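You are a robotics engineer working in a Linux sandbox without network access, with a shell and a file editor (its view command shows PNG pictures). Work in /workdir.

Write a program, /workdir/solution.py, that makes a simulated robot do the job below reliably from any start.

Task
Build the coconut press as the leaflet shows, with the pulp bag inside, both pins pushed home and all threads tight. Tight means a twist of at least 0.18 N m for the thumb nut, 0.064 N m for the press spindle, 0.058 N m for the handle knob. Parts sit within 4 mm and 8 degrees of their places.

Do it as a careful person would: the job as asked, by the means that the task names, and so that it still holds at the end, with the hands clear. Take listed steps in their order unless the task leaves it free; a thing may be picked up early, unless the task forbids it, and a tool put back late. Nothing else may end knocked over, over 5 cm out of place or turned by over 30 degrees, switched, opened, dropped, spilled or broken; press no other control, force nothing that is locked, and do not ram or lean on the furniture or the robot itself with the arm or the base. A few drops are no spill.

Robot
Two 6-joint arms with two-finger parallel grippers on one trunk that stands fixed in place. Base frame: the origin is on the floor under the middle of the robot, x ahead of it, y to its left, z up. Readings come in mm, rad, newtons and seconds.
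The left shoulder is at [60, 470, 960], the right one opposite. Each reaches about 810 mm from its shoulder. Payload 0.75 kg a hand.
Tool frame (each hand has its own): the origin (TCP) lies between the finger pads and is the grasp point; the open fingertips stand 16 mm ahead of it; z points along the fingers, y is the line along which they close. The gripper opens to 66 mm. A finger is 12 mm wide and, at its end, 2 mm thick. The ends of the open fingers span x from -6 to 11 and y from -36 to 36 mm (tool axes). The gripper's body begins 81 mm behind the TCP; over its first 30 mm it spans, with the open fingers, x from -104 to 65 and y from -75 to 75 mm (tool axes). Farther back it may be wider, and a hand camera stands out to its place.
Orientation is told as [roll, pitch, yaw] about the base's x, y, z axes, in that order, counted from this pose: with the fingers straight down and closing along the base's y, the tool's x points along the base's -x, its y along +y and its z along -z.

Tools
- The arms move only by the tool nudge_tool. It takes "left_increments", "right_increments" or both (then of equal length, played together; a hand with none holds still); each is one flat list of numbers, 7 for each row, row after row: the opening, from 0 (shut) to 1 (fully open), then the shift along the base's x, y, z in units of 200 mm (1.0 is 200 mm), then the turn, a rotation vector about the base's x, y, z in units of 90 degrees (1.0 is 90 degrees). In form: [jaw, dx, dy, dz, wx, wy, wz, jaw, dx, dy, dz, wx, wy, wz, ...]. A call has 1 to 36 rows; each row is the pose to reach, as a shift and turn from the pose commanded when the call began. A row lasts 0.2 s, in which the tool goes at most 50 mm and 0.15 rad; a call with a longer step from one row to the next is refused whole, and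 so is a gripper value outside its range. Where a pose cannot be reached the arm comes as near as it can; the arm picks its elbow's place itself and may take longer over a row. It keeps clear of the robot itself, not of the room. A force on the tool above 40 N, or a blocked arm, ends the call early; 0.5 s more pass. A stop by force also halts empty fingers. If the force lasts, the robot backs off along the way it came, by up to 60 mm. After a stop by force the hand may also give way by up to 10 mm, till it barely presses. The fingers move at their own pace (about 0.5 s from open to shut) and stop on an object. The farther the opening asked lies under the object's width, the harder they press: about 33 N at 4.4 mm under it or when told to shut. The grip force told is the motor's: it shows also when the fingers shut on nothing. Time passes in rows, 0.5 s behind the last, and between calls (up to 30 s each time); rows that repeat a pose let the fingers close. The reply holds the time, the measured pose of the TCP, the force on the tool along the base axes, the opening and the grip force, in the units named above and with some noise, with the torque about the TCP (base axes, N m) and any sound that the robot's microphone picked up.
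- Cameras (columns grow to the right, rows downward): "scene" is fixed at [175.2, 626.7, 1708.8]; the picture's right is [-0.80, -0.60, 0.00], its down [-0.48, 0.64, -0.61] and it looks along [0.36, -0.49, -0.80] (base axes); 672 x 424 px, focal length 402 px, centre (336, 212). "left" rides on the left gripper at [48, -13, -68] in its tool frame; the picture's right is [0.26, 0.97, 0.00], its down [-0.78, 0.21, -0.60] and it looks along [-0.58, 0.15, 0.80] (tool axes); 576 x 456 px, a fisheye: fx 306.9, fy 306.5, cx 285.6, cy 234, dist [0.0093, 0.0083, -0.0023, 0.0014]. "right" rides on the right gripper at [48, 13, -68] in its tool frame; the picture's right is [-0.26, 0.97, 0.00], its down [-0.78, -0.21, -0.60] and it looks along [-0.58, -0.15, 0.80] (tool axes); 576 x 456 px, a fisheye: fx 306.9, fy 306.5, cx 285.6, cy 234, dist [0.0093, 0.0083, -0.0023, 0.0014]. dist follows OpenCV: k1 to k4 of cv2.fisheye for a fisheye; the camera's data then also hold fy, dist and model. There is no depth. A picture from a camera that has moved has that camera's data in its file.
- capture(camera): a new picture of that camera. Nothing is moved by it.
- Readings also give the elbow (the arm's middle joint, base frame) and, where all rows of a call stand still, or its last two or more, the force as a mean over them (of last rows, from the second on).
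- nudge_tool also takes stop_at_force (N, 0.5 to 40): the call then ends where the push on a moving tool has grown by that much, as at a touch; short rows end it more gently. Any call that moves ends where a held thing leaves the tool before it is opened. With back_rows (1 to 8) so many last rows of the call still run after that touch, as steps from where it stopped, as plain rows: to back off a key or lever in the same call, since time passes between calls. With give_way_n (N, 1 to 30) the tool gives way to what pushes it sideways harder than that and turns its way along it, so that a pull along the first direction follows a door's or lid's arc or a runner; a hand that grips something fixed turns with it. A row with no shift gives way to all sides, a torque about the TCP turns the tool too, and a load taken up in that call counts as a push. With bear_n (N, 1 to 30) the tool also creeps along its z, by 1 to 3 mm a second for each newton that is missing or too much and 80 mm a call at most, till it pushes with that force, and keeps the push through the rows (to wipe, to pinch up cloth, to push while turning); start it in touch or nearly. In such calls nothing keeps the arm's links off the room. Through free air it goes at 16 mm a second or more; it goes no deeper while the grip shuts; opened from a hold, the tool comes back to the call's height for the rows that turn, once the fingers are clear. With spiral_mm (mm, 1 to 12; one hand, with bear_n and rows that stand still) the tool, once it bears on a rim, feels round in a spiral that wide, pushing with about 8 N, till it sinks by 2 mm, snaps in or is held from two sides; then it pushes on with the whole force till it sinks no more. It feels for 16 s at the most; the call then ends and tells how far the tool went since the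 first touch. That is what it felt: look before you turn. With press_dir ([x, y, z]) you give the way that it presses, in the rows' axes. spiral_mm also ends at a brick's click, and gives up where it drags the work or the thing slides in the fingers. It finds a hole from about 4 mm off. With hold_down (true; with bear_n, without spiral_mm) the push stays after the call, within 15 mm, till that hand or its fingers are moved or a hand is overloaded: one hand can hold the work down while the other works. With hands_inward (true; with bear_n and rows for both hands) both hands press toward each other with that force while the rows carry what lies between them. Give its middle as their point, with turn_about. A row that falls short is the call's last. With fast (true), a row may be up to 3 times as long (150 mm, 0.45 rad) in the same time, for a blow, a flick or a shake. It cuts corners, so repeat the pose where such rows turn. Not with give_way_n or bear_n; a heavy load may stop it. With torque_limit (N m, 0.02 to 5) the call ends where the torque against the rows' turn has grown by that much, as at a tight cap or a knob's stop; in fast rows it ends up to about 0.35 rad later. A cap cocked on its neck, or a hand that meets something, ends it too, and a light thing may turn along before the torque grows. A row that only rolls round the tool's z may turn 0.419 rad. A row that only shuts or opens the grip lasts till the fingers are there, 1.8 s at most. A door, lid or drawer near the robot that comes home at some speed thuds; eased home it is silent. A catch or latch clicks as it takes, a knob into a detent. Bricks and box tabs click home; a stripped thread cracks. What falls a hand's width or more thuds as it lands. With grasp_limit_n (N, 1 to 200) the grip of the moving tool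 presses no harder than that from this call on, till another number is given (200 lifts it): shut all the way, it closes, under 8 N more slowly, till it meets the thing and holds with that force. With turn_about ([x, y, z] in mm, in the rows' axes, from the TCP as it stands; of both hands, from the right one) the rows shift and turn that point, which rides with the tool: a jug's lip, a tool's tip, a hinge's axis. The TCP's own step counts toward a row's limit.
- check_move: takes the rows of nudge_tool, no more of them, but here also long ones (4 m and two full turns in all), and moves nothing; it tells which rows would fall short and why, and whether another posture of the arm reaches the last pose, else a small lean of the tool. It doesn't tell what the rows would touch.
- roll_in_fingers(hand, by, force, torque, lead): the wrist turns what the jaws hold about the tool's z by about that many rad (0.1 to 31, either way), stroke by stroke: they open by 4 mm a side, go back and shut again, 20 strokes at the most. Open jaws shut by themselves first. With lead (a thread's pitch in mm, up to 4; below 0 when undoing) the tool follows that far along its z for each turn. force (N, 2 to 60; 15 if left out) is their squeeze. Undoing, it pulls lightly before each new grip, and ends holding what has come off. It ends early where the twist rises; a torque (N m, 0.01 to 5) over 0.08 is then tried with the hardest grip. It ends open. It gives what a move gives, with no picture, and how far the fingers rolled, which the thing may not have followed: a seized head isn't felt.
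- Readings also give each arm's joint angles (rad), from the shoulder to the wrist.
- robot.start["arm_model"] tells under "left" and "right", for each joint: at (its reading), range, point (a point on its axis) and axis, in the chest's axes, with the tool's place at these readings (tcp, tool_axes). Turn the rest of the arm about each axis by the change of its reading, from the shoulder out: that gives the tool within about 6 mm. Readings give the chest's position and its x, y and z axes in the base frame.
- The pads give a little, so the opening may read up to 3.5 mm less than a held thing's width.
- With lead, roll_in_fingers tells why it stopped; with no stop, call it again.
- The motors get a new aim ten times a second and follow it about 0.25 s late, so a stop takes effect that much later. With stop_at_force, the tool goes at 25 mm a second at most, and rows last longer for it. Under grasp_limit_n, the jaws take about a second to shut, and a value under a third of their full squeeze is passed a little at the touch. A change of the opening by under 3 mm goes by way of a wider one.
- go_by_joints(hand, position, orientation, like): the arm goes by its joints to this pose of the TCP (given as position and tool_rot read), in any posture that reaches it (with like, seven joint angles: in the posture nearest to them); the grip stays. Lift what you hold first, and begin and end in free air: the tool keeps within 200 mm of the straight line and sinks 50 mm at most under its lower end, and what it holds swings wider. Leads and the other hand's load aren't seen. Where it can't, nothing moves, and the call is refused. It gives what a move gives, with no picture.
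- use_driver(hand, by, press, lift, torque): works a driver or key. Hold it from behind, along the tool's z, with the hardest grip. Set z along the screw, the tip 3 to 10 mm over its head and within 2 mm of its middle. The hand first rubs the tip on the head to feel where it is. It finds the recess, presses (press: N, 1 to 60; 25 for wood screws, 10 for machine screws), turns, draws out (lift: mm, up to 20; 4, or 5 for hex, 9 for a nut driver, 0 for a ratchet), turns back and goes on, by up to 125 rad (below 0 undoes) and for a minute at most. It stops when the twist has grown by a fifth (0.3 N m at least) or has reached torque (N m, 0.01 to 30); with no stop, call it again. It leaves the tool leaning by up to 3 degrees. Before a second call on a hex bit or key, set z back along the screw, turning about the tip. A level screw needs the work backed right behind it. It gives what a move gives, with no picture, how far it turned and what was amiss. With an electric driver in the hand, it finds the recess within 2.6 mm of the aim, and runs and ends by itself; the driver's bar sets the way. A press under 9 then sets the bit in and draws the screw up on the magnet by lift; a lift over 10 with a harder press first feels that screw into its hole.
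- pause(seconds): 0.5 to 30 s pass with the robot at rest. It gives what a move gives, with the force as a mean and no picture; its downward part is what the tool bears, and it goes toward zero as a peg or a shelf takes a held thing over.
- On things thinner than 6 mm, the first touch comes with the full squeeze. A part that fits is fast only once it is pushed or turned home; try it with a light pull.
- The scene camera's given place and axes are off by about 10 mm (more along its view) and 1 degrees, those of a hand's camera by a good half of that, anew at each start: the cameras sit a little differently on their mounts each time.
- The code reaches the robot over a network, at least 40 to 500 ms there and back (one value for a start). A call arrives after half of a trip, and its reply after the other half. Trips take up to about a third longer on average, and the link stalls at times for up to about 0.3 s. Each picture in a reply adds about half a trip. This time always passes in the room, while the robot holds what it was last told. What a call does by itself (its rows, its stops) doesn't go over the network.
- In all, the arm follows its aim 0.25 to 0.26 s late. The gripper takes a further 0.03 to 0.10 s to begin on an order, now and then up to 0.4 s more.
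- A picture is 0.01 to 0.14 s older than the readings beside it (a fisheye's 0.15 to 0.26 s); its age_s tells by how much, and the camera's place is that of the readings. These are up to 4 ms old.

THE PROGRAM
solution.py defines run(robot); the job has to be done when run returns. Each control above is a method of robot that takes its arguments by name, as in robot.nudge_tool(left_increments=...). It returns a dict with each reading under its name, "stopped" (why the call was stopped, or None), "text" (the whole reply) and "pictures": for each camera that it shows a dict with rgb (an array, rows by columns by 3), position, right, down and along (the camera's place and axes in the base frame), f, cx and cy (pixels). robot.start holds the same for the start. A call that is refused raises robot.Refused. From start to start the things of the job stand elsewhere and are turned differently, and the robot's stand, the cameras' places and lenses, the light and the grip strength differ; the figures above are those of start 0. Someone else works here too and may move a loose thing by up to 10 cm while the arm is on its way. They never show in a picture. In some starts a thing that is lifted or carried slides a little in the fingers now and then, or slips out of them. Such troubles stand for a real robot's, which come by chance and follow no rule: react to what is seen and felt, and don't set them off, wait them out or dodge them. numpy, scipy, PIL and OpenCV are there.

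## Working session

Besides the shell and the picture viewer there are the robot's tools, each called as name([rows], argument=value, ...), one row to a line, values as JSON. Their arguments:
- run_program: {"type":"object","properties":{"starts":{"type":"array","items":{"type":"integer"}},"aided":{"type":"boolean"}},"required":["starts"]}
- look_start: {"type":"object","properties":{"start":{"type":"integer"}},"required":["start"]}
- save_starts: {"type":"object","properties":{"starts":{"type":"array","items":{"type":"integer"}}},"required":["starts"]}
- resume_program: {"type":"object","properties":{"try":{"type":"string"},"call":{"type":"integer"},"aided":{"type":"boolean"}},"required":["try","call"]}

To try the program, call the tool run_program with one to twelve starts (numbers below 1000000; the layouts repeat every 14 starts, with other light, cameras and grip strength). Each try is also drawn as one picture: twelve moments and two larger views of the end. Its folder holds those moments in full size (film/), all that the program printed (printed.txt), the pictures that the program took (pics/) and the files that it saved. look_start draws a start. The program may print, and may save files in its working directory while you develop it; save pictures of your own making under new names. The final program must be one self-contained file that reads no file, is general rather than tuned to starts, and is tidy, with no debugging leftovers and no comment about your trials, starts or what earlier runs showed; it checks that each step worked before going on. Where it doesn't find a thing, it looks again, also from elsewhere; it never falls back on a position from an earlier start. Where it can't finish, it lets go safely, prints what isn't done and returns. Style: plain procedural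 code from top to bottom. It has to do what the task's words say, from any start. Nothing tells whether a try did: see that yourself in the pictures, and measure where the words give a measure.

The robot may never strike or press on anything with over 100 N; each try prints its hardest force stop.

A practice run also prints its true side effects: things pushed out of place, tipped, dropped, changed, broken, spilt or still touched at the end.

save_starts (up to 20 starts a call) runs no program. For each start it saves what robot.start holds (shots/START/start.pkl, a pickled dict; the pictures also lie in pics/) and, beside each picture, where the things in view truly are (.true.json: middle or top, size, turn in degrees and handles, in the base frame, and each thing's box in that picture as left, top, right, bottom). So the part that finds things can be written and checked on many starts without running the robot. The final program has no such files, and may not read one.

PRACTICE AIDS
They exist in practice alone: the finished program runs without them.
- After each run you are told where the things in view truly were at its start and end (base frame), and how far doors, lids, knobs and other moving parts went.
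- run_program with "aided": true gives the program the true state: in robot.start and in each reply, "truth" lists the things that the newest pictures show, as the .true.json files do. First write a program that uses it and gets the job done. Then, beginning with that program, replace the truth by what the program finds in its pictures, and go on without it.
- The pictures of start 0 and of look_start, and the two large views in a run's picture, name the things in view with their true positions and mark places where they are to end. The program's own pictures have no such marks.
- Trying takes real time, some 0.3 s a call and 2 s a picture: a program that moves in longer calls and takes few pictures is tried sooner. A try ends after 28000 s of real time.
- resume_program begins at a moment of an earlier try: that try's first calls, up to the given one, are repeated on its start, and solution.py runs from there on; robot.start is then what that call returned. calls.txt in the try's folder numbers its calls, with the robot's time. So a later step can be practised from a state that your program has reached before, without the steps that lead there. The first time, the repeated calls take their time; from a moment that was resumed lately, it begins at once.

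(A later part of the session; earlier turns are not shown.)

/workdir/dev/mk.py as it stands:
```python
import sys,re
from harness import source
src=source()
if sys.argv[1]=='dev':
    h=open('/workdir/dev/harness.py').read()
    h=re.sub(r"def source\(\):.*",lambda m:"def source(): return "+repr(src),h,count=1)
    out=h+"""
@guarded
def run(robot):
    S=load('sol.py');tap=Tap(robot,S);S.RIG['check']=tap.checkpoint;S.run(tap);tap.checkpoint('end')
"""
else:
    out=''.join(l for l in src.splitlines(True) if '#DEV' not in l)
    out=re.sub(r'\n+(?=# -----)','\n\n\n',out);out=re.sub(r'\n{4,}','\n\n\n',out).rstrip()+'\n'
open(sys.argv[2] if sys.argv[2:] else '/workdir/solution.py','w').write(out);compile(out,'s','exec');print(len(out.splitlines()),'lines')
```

run_program(starts=[153,149,148,142,146], aided=false)

```text
start 153: the program ran to its end; ended at 3530 s after 1625 calls; force stops 0; side effects: pr knob is still touched; picture: runs/037_start153/film.png
truly, at the start (base frame, mm): press base middle [519.0, -39.0, 775.0], turned 0.0 degrees; square column middle [526.0, -342.0, 839.0], turned -90.0 degrees; locking pin middle [351.0, -312.0, 766.0], turned -90.0 degrees; square column middle [526.0, -412.0, 839.0], turned -90.0 degrees; locking pin middle [351.0, -368.0, 766.0], turned -90.0 degrees; thick washer middle [450.0, -584.0, 743.0], turned 170.0 degrees; milk cup middle [306.0, 266.0, 766.0], turned -83.0 degrees; little sieve middle [310.0, 71.0, 752.0], turned 44.0 degrees; spouted pan middle [554.0, 371.0, 759.0], turned 103.0 degrees; drain dish middle [554.0, 194.0, 763.0], turned -90.0 degrees; perforated barrel middle [428.0, 188.0, 785.0], turned -90.0 degrees; pulp bag middle [348.0, -224.0, 777.0], turned -90.0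 degrees; pressure disc middle [298.0, 368.0, 770.0], turned 150.0 degrees; cross bar middle [672.0, -274.0, 749.0], turned 104.0 degrees; turning handle middle [602.0, -459.0, 754.0], turned 7.0 degrees; thumb nut middle [305.0, -54.0, 747.0], turned -119.0 degrees
truly, at the end (base frame, mm): press base middle [391.0, -61.0, 775.0], turned 0.0 degrees; square column middle [296.0, -28.0, 849.0], turned 177.0 degrees; locking pin middle [486.0, -38.0, 786.0], turned 2.0 degrees; thick washer middle [486.0, -28.0, 919.0], turned -30.0 degrees; square column middle [486.0, -28.0, 849.0], turned 177.0 degrees; locking pin middle [296.0, -37.0, 786.0], turned 0.0 degrees; thick washer middle [296.0, -28.0, 919.0], turned -10.0 degrees; milk cup middle [390.0, -124.0, 767.0], turned 37.0 degrees; little sieve middle [390.0, -121.0, 783.0], turned -120.0 degrees; spouted pan middle [392.0, -42.0, 813.0], turned 0.0 degrees; drain dish middle [392.0, -29.0, 821.0], turned -103.0 degrees; perforated barrel middle [391.0, -28.0, 847.0], turned -45.0 degrees; pulp bag middle [391.0, -28.0, 839.0], turned 165.0 degrees; pressure disc middle [392.0, -29.0, 872.0], turned 15.0 degrees; cross bar middle [391.0, -28.0, 907.0], turned 0.0 degrees; turning handle middle [391.0, -28.0, 961.0], turned 22.0 degrees
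Capped: t 3530 stops 2 @ run:114 run:2442 persist:2415 build_in:2392 screw:2336 stroke:1946 swing:1896 send:228 play:208 call:32

start 149: the program ran to its end; ended at 3049 s after 1506 calls; force stops 9, the hardest at 40 N; side effects: none; picture: runs/037_start149/film.png
truly, at the start (base frame, mm): press base middle [505.0, 53.0, 775.0], turned 3.0 degrees; square column middle [576.0, -292.0, 839.0], turned -90.0 degrees; locking pin middle [401.0, -262.0, 766.0], turned -90.0 degrees; thick washer middle [614.0, -345.0, 753.0], turned -163.0 degrees; square column middle [576.0, -362.0, 839.0], turned -90.0 degrees; locking pin middle [401.0, -318.0, 766.0], turned -90.0 degrees; thick washer middle [543.0, -130.0, 753.0], turned -179.0 degrees; milk cup middle [354.0, 299.0, 766.0], turned -129.0 degrees; little sieve middle [336.0, 146.0, 752.0], turned 168.0 degrees; spouted pan middle [569.0, 442.0, 759.0], turned 24.0 degrees; drain dish middle [604.0, 244.0, 763.0], turned -90.0 degrees; perforated barrel middle [478.0, 238.0, 785.0], turned -90.0 degrees; pulp bag middle [398.0, -174.0, 777.0], turned -90.0 degrees; pressure disc middle [352.0, 457.0, 769.0], turned 161.0 degrees; cross bar middle [672.0, -178.0, 763.0], turned 169.0 degrees; turning handle middle [511.0, -327.0, 764.0], turned -90.0 degrees
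truly, at the end (base frame, mm): press base middle [446.0, -4.0, 775.0], turned 10.0 degrees; square column middle [534.0, 45.0, 849.0], turned 7.0 degrees; square column middle [347.0, 12.0, 849.0], turned -173.0 degrees; locking pin middle [349.0, 3.0, 786.0], turned 10.0 degrees; thick washer middle [534.0, 45.0, 919.0], turned 150.0 degrees; milk cup middle [456.0, -66.0, 767.0], turned 78.0 degrees; little sieve middle [457.0, -67.0, 783.0], turned -151.0 degrees; spouted pan middle [443.0, 14.0, 813.0], turned 11.0 degrees; drain dish middle [441.0, 28.0, 821.0], turned -80.0 degrees; perforated barrel middle [440.0, 27.0, 847.0], turned -47.0 degrees; pulp bag middle [442.0, 28.0, 839.0], turned -170.0 degrees; pressure disc middle [440.0, 28.0, 872.0], turned -24.0 degrees; cross bar middle [441.0, 29.0, 907.0], turned -170.0 degrees; turning handle middle [441.0, 29.0, 961.0], turned -123.0 degrees; thumb nut middle [347.0, 12.0, 929.0], turned 19.0 degrees; thumb nut middle [534.0, 45.0, 929.0], turned 170.0 degrees

start 148: the program ran to its end; ended at 3228 s after 1561 calls; force stops 0; side effects: none; picture: runs/037_start148/film.png
truly, at the start (base frame, mm): press base middle [491.0, 23.0, 775.0], turned -179.0 degrees; square column middle [576.0, -292.0, 839.0], turned -90.0 degrees; locking pin middle [401.0, -262.0, 766.0], turned -90.0 degrees; thick washer middle [390.0, -197.0, 753.0], turned 106.0 degrees; square column middle [576.0, -362.0, 839.0], turned -90.0 degrees; locking pin middle [401.0, -318.0, 766.0], turned -90.0 degrees; milk cup middle [384.0, 306.0, 766.0], turned -90.0 degrees; little sieve middle [331.0, 92.0, 752.0], turned -3.0 degrees; spouted pan middle [574.0, 449.0, 759.0], turned 124.0 degrees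; drain dish middle [604.0, 244.0, 763.0], turned -90.0 degrees; perforated barrel middle [478.0, 238.0, 785.0], turned -90.0 degrees; pulp bag middle [353.0, -395.0, 777.0], turned 31.0 degrees; pressure disc middle [396.0, 441.0, 770.0], turned -54.0 degrees; cross bar middle [719.0, -266.0, 754.0], turned -65.0 degrees; turning handle middle [682.0, -101.0, 746.0], turned 6.0 degrees; thumb nut middle [331.0, -98.0, 747.0], turned 59.0 degrees
truly, at the end (base frame, mm): press base middle [445.0, 13.0, 775.0], turned 173.0 degrees; square column middle [347.0, -8.0, 849.0], turned 170.0 degrees; locking pin middle [348.0, 2.0, 786.0], turned 177.0 degrees; thick washer middle [535.0, -32.0, 919.0], turned -179.0 degrees; square column middle [535.0, -32.0, 849.0], turned -10.0 degrees; locking pin middle [537.0, -23.0, 786.0], turned -23.0 degrees; thick washer middle [347.0, -8.0, 919.0], turned -137.0 degrees; milk cup middle [453.0, 75.0, 767.0], turned -83.0 degrees; little sieve middle [453.0, 76.0, 783.0], turned 125.0 degrees; spouted pan middle [442.0, -5.0, 813.0], turned 173.0 degrees; drain dish middle [441.0, -19.0, 821.0], turned -99.0 degrees; perforated barrel middle [440.0, -18.0, 847.0], turned -158.0 degrees; pulp bag middle [440.0, -17.0, 839.0], turned -53.0 degrees; pressure disc middle [440.0, -19.0, 872.0], turned 164.0 degrees; cross bar middle [441.0, -20.0, 907.0], turned 173.0 degrees; turning handle middle [441.0, -20.0, 961.0], turned 27.0 degrees

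start 142: the program ran to its end; ended at 3386 s after 1420 calls; force stops 0; side effects: pr spindle is still touched; picture: runs/037_start142/film.png
truly, at the start (base frame, mm): press base middle [514.0, 15.0, 775.0], turned -88.0 degrees; square column middle [576.0, -292.0, 839.0], turned -90.0 degrees; locking pin middle [401.0, -262.0, 766.0], turned -90.0 degrees; thick washer middle [398.0, -417.0, 743.0], turned -69.0 degrees; square column middle [576.0, -362.0, 839.0], turned -90.0 degrees; locking pin middle [401.0, -318.0, 766.0], turned -90.0 degrees; milk cup middle [329.0, 419.0, 761.0], turned -155.0 degrees; little sieve middle [331.0, 216.0, 758.0], turned 79.0 degrees; spouted pan middle [568.0, 454.0, 757.0], turned 162.0 degrees; drain dish middle [614.0, 264.0, 763.0], turned -154.0 degrees; perforated barrel middle [445.0, 214.0, 785.0], turned 123.0 degrees; pulp bag middle [340.0, -14.0, 767.0], turned -152.0 degrees; pressure disc middle [431.0, 388.0, 770.0], turned -91.0 degrees; cross bar middle [446.0, -425.0, 753.0], turned -176.0 degrees; turning handle middle [466.0, -264.0, 762.0], turned 82.0 degrees; thumb nut middle [690.0, -286.0, 747.0], turned 54.0 degrees
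truly, at the end (base frame, mm): press base middle [418.0, 8.0, 775.0], turned -85.0 degrees; square column middle [443.0, 106.0, 849.0], turned -88.0 degrees; locking pin middle [433.0, 105.0, 786.0], turned -84.0 degrees; thick washer middle [443.0, 106.0, 919.0], turned -103.0 degrees; square column middle [459.0, -83.0, 849.0], turned -88.0 degrees; locking pin middle [448.0, -84.0, 786.0], turned -84.0 degrees; thick washer middle [459.0, -83.0, 919.0], turned 23.0 degrees; milk cup middle [355.0, 2.0, 767.0], turned 56.0 degrees; little sieve middle [354.0, 1.0, 783.0], turned -82.0 degrees; spouted pan middle [438.0, 9.0, 813.0], turned -85.0 degrees; drain dish middle [453.0, 9.0, 821.0], turned 176.0 degrees; perforated barrel middle [453.0, 10.0, 847.0], turned 174.0 degrees; pulp bag middle [453.0, 9.0, 839.0], turned -148.0 degrees; pressure disc middle [453.0, 11.0, 872.0], turned 124.0 degrees; cross bar middle [450.0, 11.0, 907.0], turned 95.0 degrees; turning handle middle [441.0, -495.0, 746.0], turned -30.0 degrees
Capped: t 3386 stops 0 @ run:114 run:2442 persist:2415 build_in:2392 screw:2336 stroke:1946 swing:1896 send:228 play:208 call:32

start 146: the program ran to its end; ended at 3345 s after 1642 calls; force stops 19, the hardest at 40 N; side effects: pr nut is still touched; picture: runs/037_start146/film.png
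truly, at the start (base frame, mm): press base middle [484.0, -22.0, 775.0], turned -3.0 degrees; square column middle [526.0, -342.0, 839.0], turned -90.0 degrees; locking pin middle [351.0, -312.0, 766.0], turned -90.0 degrees; thick washer middle [264.0, -345.0, 743.0], turned -70.0 degrees; square column middle [526.0, -412.0, 839.0], turned -90.0 degrees; locking pin middle [351.0, -368.0, 766.0], turned -90.0 degrees; thick washer middle [315.0, 27.0, 743.0], turned 141.0 degrees; milk cup middle [458.0, 446.0, 756.0], turned -69.0 degrees; little sieve middle [300.0, 111.0, 757.0], turned -171.0 degrees; spouted pan middle [534.0, 340.0, 759.0], turned -90.0 degrees; drain dish middle [554.0, 194.0, 763.0], turned -90.0 degrees; perforated barrel middle [428.0, 188.0, 785.0], turned -90.0 degrees; pulp bag middle [448.0, -198.0, 777.0], turned -130.0 degrees; pressure disc middle [285.0, 317.0, 768.0], turned -8.0 degrees; cross bar middle [660.0, -366.0, 761.0], turned -171.0 degrees; turning handle middle [337.0, -484.0, 753.0], turned -82.0 degrees
truly, at the end (base frame, mm): press base middle [406.0, -39.0, 775.0], turned 2.0 degrees; square column middle [310.0, -10.0, 850.0], turned 179.0 degrees; locking pin middle [500.0, -12.0, 786.0], turned 3.0 degrees; thick washer middle [310.0, -11.0, 919.0], turned -149.0 degrees; square column middle [500.0, -2.0, 850.0], turned -1.0 degrees; locking pin middle [310.0, -19.0, 786.0], turned -1.0 degrees; thick washer middle [500.0, -2.0, 919.0], turned 149.0 degrees; milk cup middle [409.0, -102.0, 767.0], turned -51.0 degrees; little sieve middle [408.0, -103.0, 783.0], turned -78.0 degrees; spouted pan middle [405.0, -19.0, 813.0], turned 2.0 degrees; drain dish middle [404.0, -4.0, 821.0], turned -85.0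 degrees; perforated barrel middle [405.0, -6.0, 847.0], turned -44.0 degrees; pressure disc middle [405.0, -7.0, 872.0], turned 118.0 degrees; cross bar middle [405.0, -7.0, 907.0], turned -177.0 degrees; turning handle middle [345.0, -496.0, 746.0], turned -87.0 degrees; thumb nut middle [500.0, -3.0, 929.0], turned -178.0 degrees
Capped: t 3345 stops 21 @ run:114 run:2442 persist:2415 build_in:2392 screw:2336 stroke:1946 swing:1896 send:228 play:208 call:32
```

```bash
cd /workdir/dev; python mk.py final; cd ..; python -c "import solution; print(solution.run)"; grep -cE "note\(|#DEV|open\(|pickle" solution.py; for s in 149 148 153 142 146; do echo == $s; cat runs/037_start$s/printed.txt | cut -c1-90; grep -hE "FAILED|TIGHT|PLACED (pin|knob|cup)" runs/037_start$s/log* | cut -c1-70 | tail -18 | tr '\n' ';'; echo; done; python - <<'E'
import cv2,glob,numpy as np
I=[]
for r in ['036_start%d'%s for s in(126,127,129,130,132,133,136,137)]+['037_start149','037_start148']:
    im=cv2.imread(sorted(glob.glob(f'runs/{r}/film/*.png'))[-1]);im=cv2.resize(im,(480,330),interpolation=cv2.INTER_AREA);cv2.putText(im,r,(4,18),0,.6,(255,0,255),2);I.append(im)
I+=[I[0]*0]*2
cv2.imwrite('pics/ends.png',np.vstack([np.hstack(I[i:i+4]) for i in(0,4,8)]))
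E
```

```text
2410 lines
<function run at 0x7fe384d6b600>
0
== 149
406 888 PLACED pin 1 2.30 -0.81 0.94;446 962 PLACED pin 2 1.03 -1.45 0.79;480 1031 PLACED cup 1.03 1.83 1.99;485 1053 FAILED the sieve is not where it was ;1050 2095 TIGHT nut 1 True 1.24 -0.95 0.02 -0.30;1162 2358 TIGHT nut 2 True 1.09 -1.24 0.05 -0.22;1274 2591 TIGHT spindle True 1.24 -0.34 0.01 -0.13;1366 2757 PLACED knob 1.24 5.35 3.14;1505 3045 TIGHT knob True 0.99 -0.65 0.03 -0.55;
== 148
346 805 PLACED pin 1 0.78 -0.55 2.16;395 899 PLACED pin 2 0.98 -1.02 0.82;423 953 PLACED cup 1.20 0.47 0.67;1040 2099 TIGHT nut 1 True 1.22 -0.24 0.01 -0.28;1164 2380 TIGHT nut 2 True 1.60 -1.08 0.02 -0.40;1282 2622 TIGHT spindle True 3.34 -0.14 0.00 -0.16;1310 2688 FAILED the fingers missed the handle ;1372 2832 FAILED the knob is not where it was ;1427 2942 PLACED knob 0.24 5.66 0.60;1560 3224 TIGHT knob True 1.01 -1.32 0.02 -0.23;
== 153
Capped: t 3530 stops 2 @ run:114 run:2442 persist:2415 build_in:2392 screw:2336 stroke:194
384 943 PLACED pin 1 1.10 -0.15 1.21;445 1070 PLACED pin 2 2.25 -1.27 2.00;497 1182 PLACED cup 0.30 0.49 0.84;549 1275 FAILED the pan slipped out of the fingers ;600 1377 FAILED the dish slipped out of the fingers ;862 1896 FAILED the fingers missed the handle ;895 1962 FAILED the fingers missed the handle ;919 2016 FAILED the fingers missed the handle ;1292 2775 TIGHT nut 1 True 0.79 -0.73 0.01 -0.38;1404 3047 TIGHT nut 2 True 1.01 -0.77 0.02 -0.24;1515 3295 TIGHT spindle True 0.84 0.64 0.01 -0.16;1602 3474 PLACED knob 1.98 4.66 3.76;
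== 142
Capped: t 3386 stops 0 @ run:114 run:2442 persist:2415 build_in:2392 screw:2336 stroke:194
390 1047 PLACED pin 1 0.50 -1.07 1.28;432 1147 PLACED pin 2 1.66 -0.79 0.68;464 1213 PLACED cup 1.11 2.37 2.07;1182 2811 TIGHT nut 1 True 0.69 -0.63 0.01 -1.27;1297 3108 TIGHT nut 2 True 0.62 -1.91 0.02 -0.34;
== 146
Capped: t 3345 stops 21 @ run:114 run:2442 persist:2415 build_in:2392 screw:2336 stroke:19
296 720 FAILED the column 1 slipped out of the fingers ;443 1033 FAILED the column 2 is not where it was ;520 1193 FAILED the fingers missed the pin 1 ;574 1305 PLACED pin 1 1.24 -0.47 0.55;578 1319 FAILED the pin 2 is not where it was ;637 1435 PLACED pin 2 1.21 -1.50 1.30;667 1495 PLACED cup 1.36 1.98 1.97;820 1765 FAILED the bag has moved ;966 2024 FAILED the fingers missed the bar ;1145 2370 FAILED the nut 1 slipped out of the fingers ;1525 3064 TIGHT nut 1 True 1.08 -0.42 0.01 -2.57;
```

View /workdir/pics/ends.png

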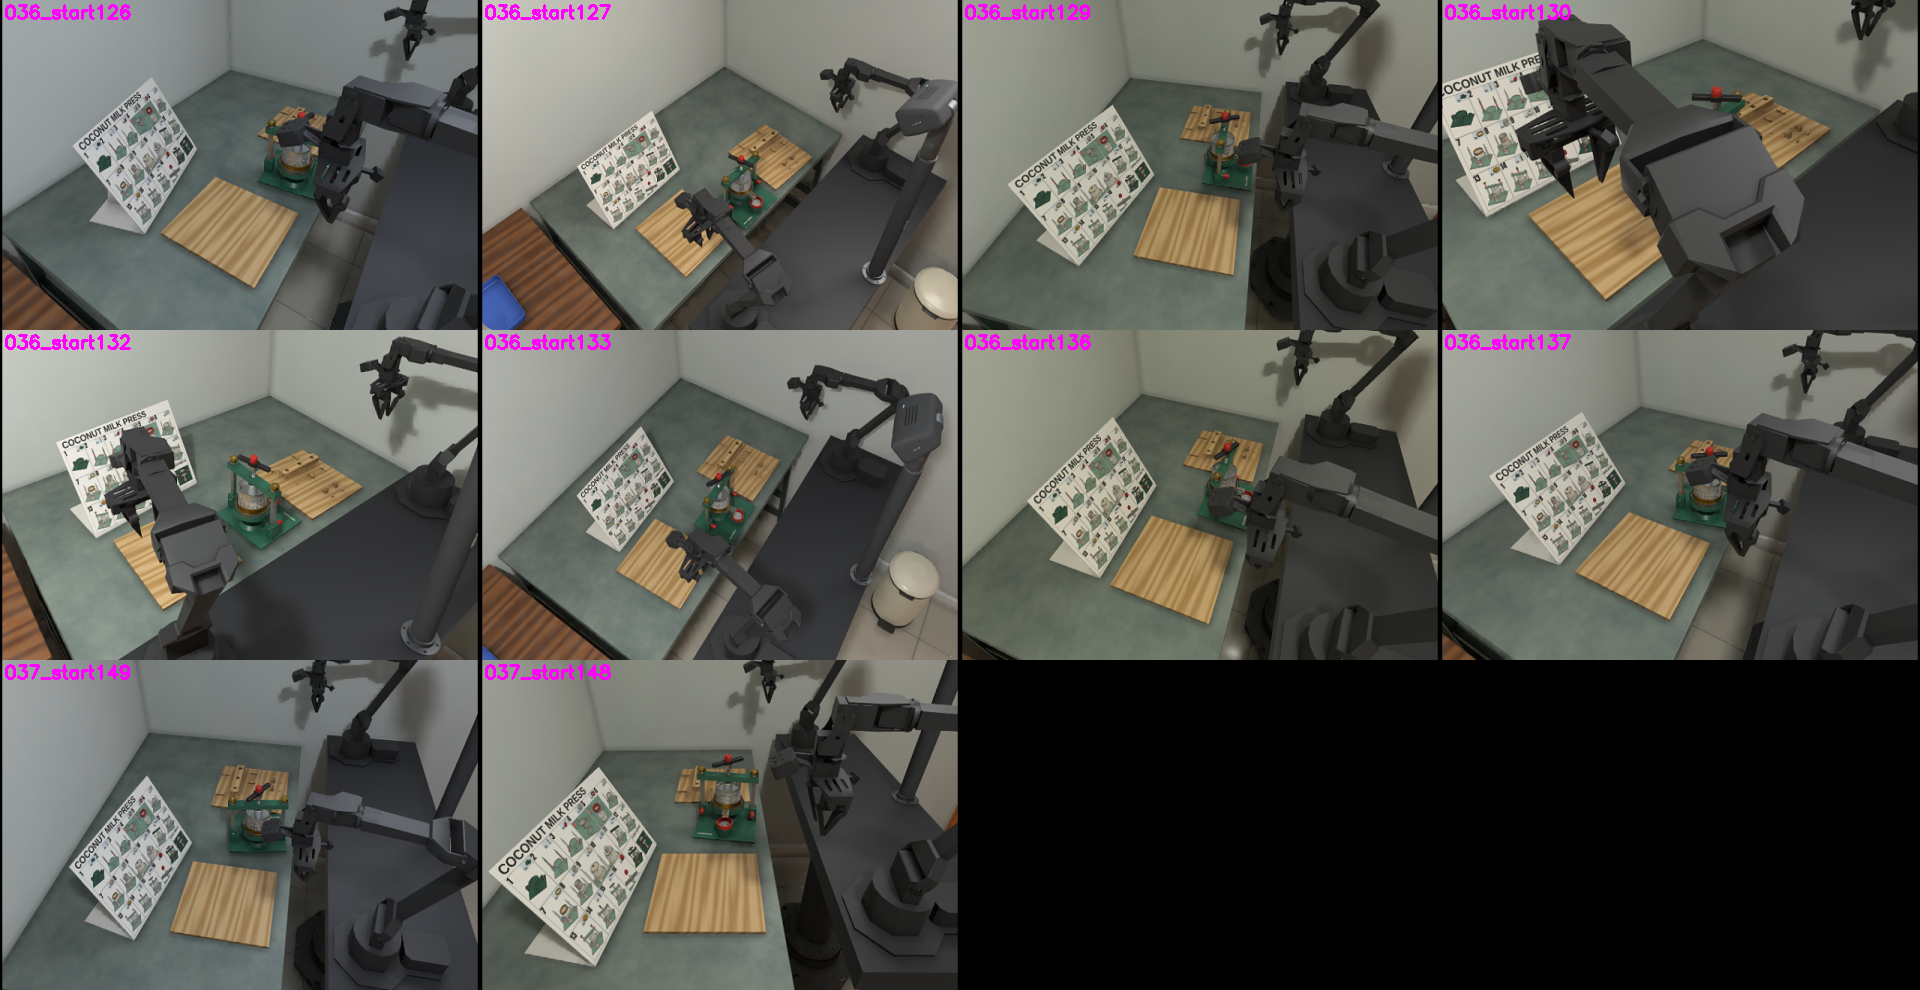

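View /workdir/runs/037_start149/film.png

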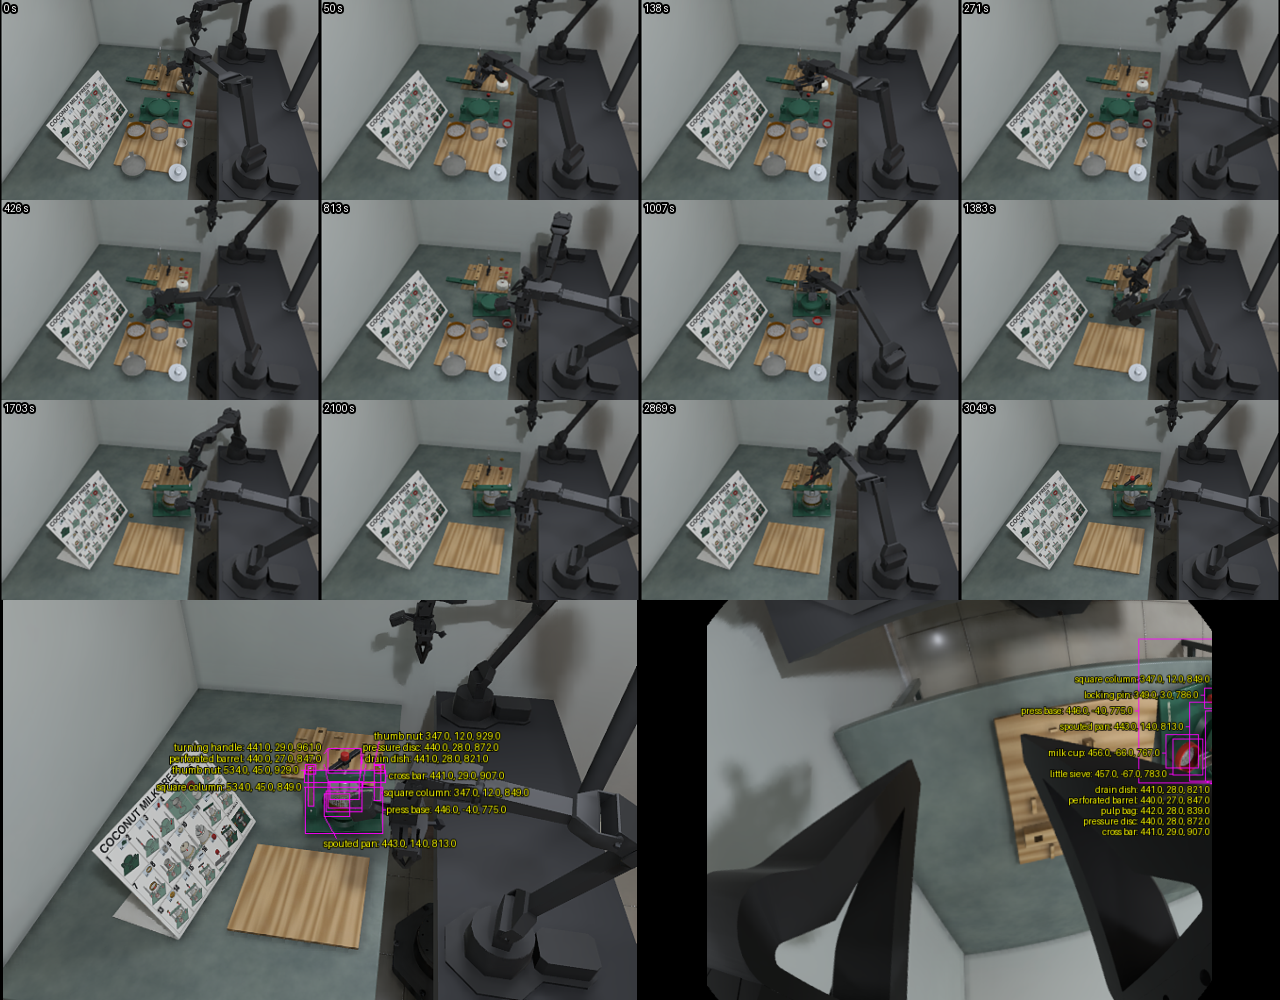

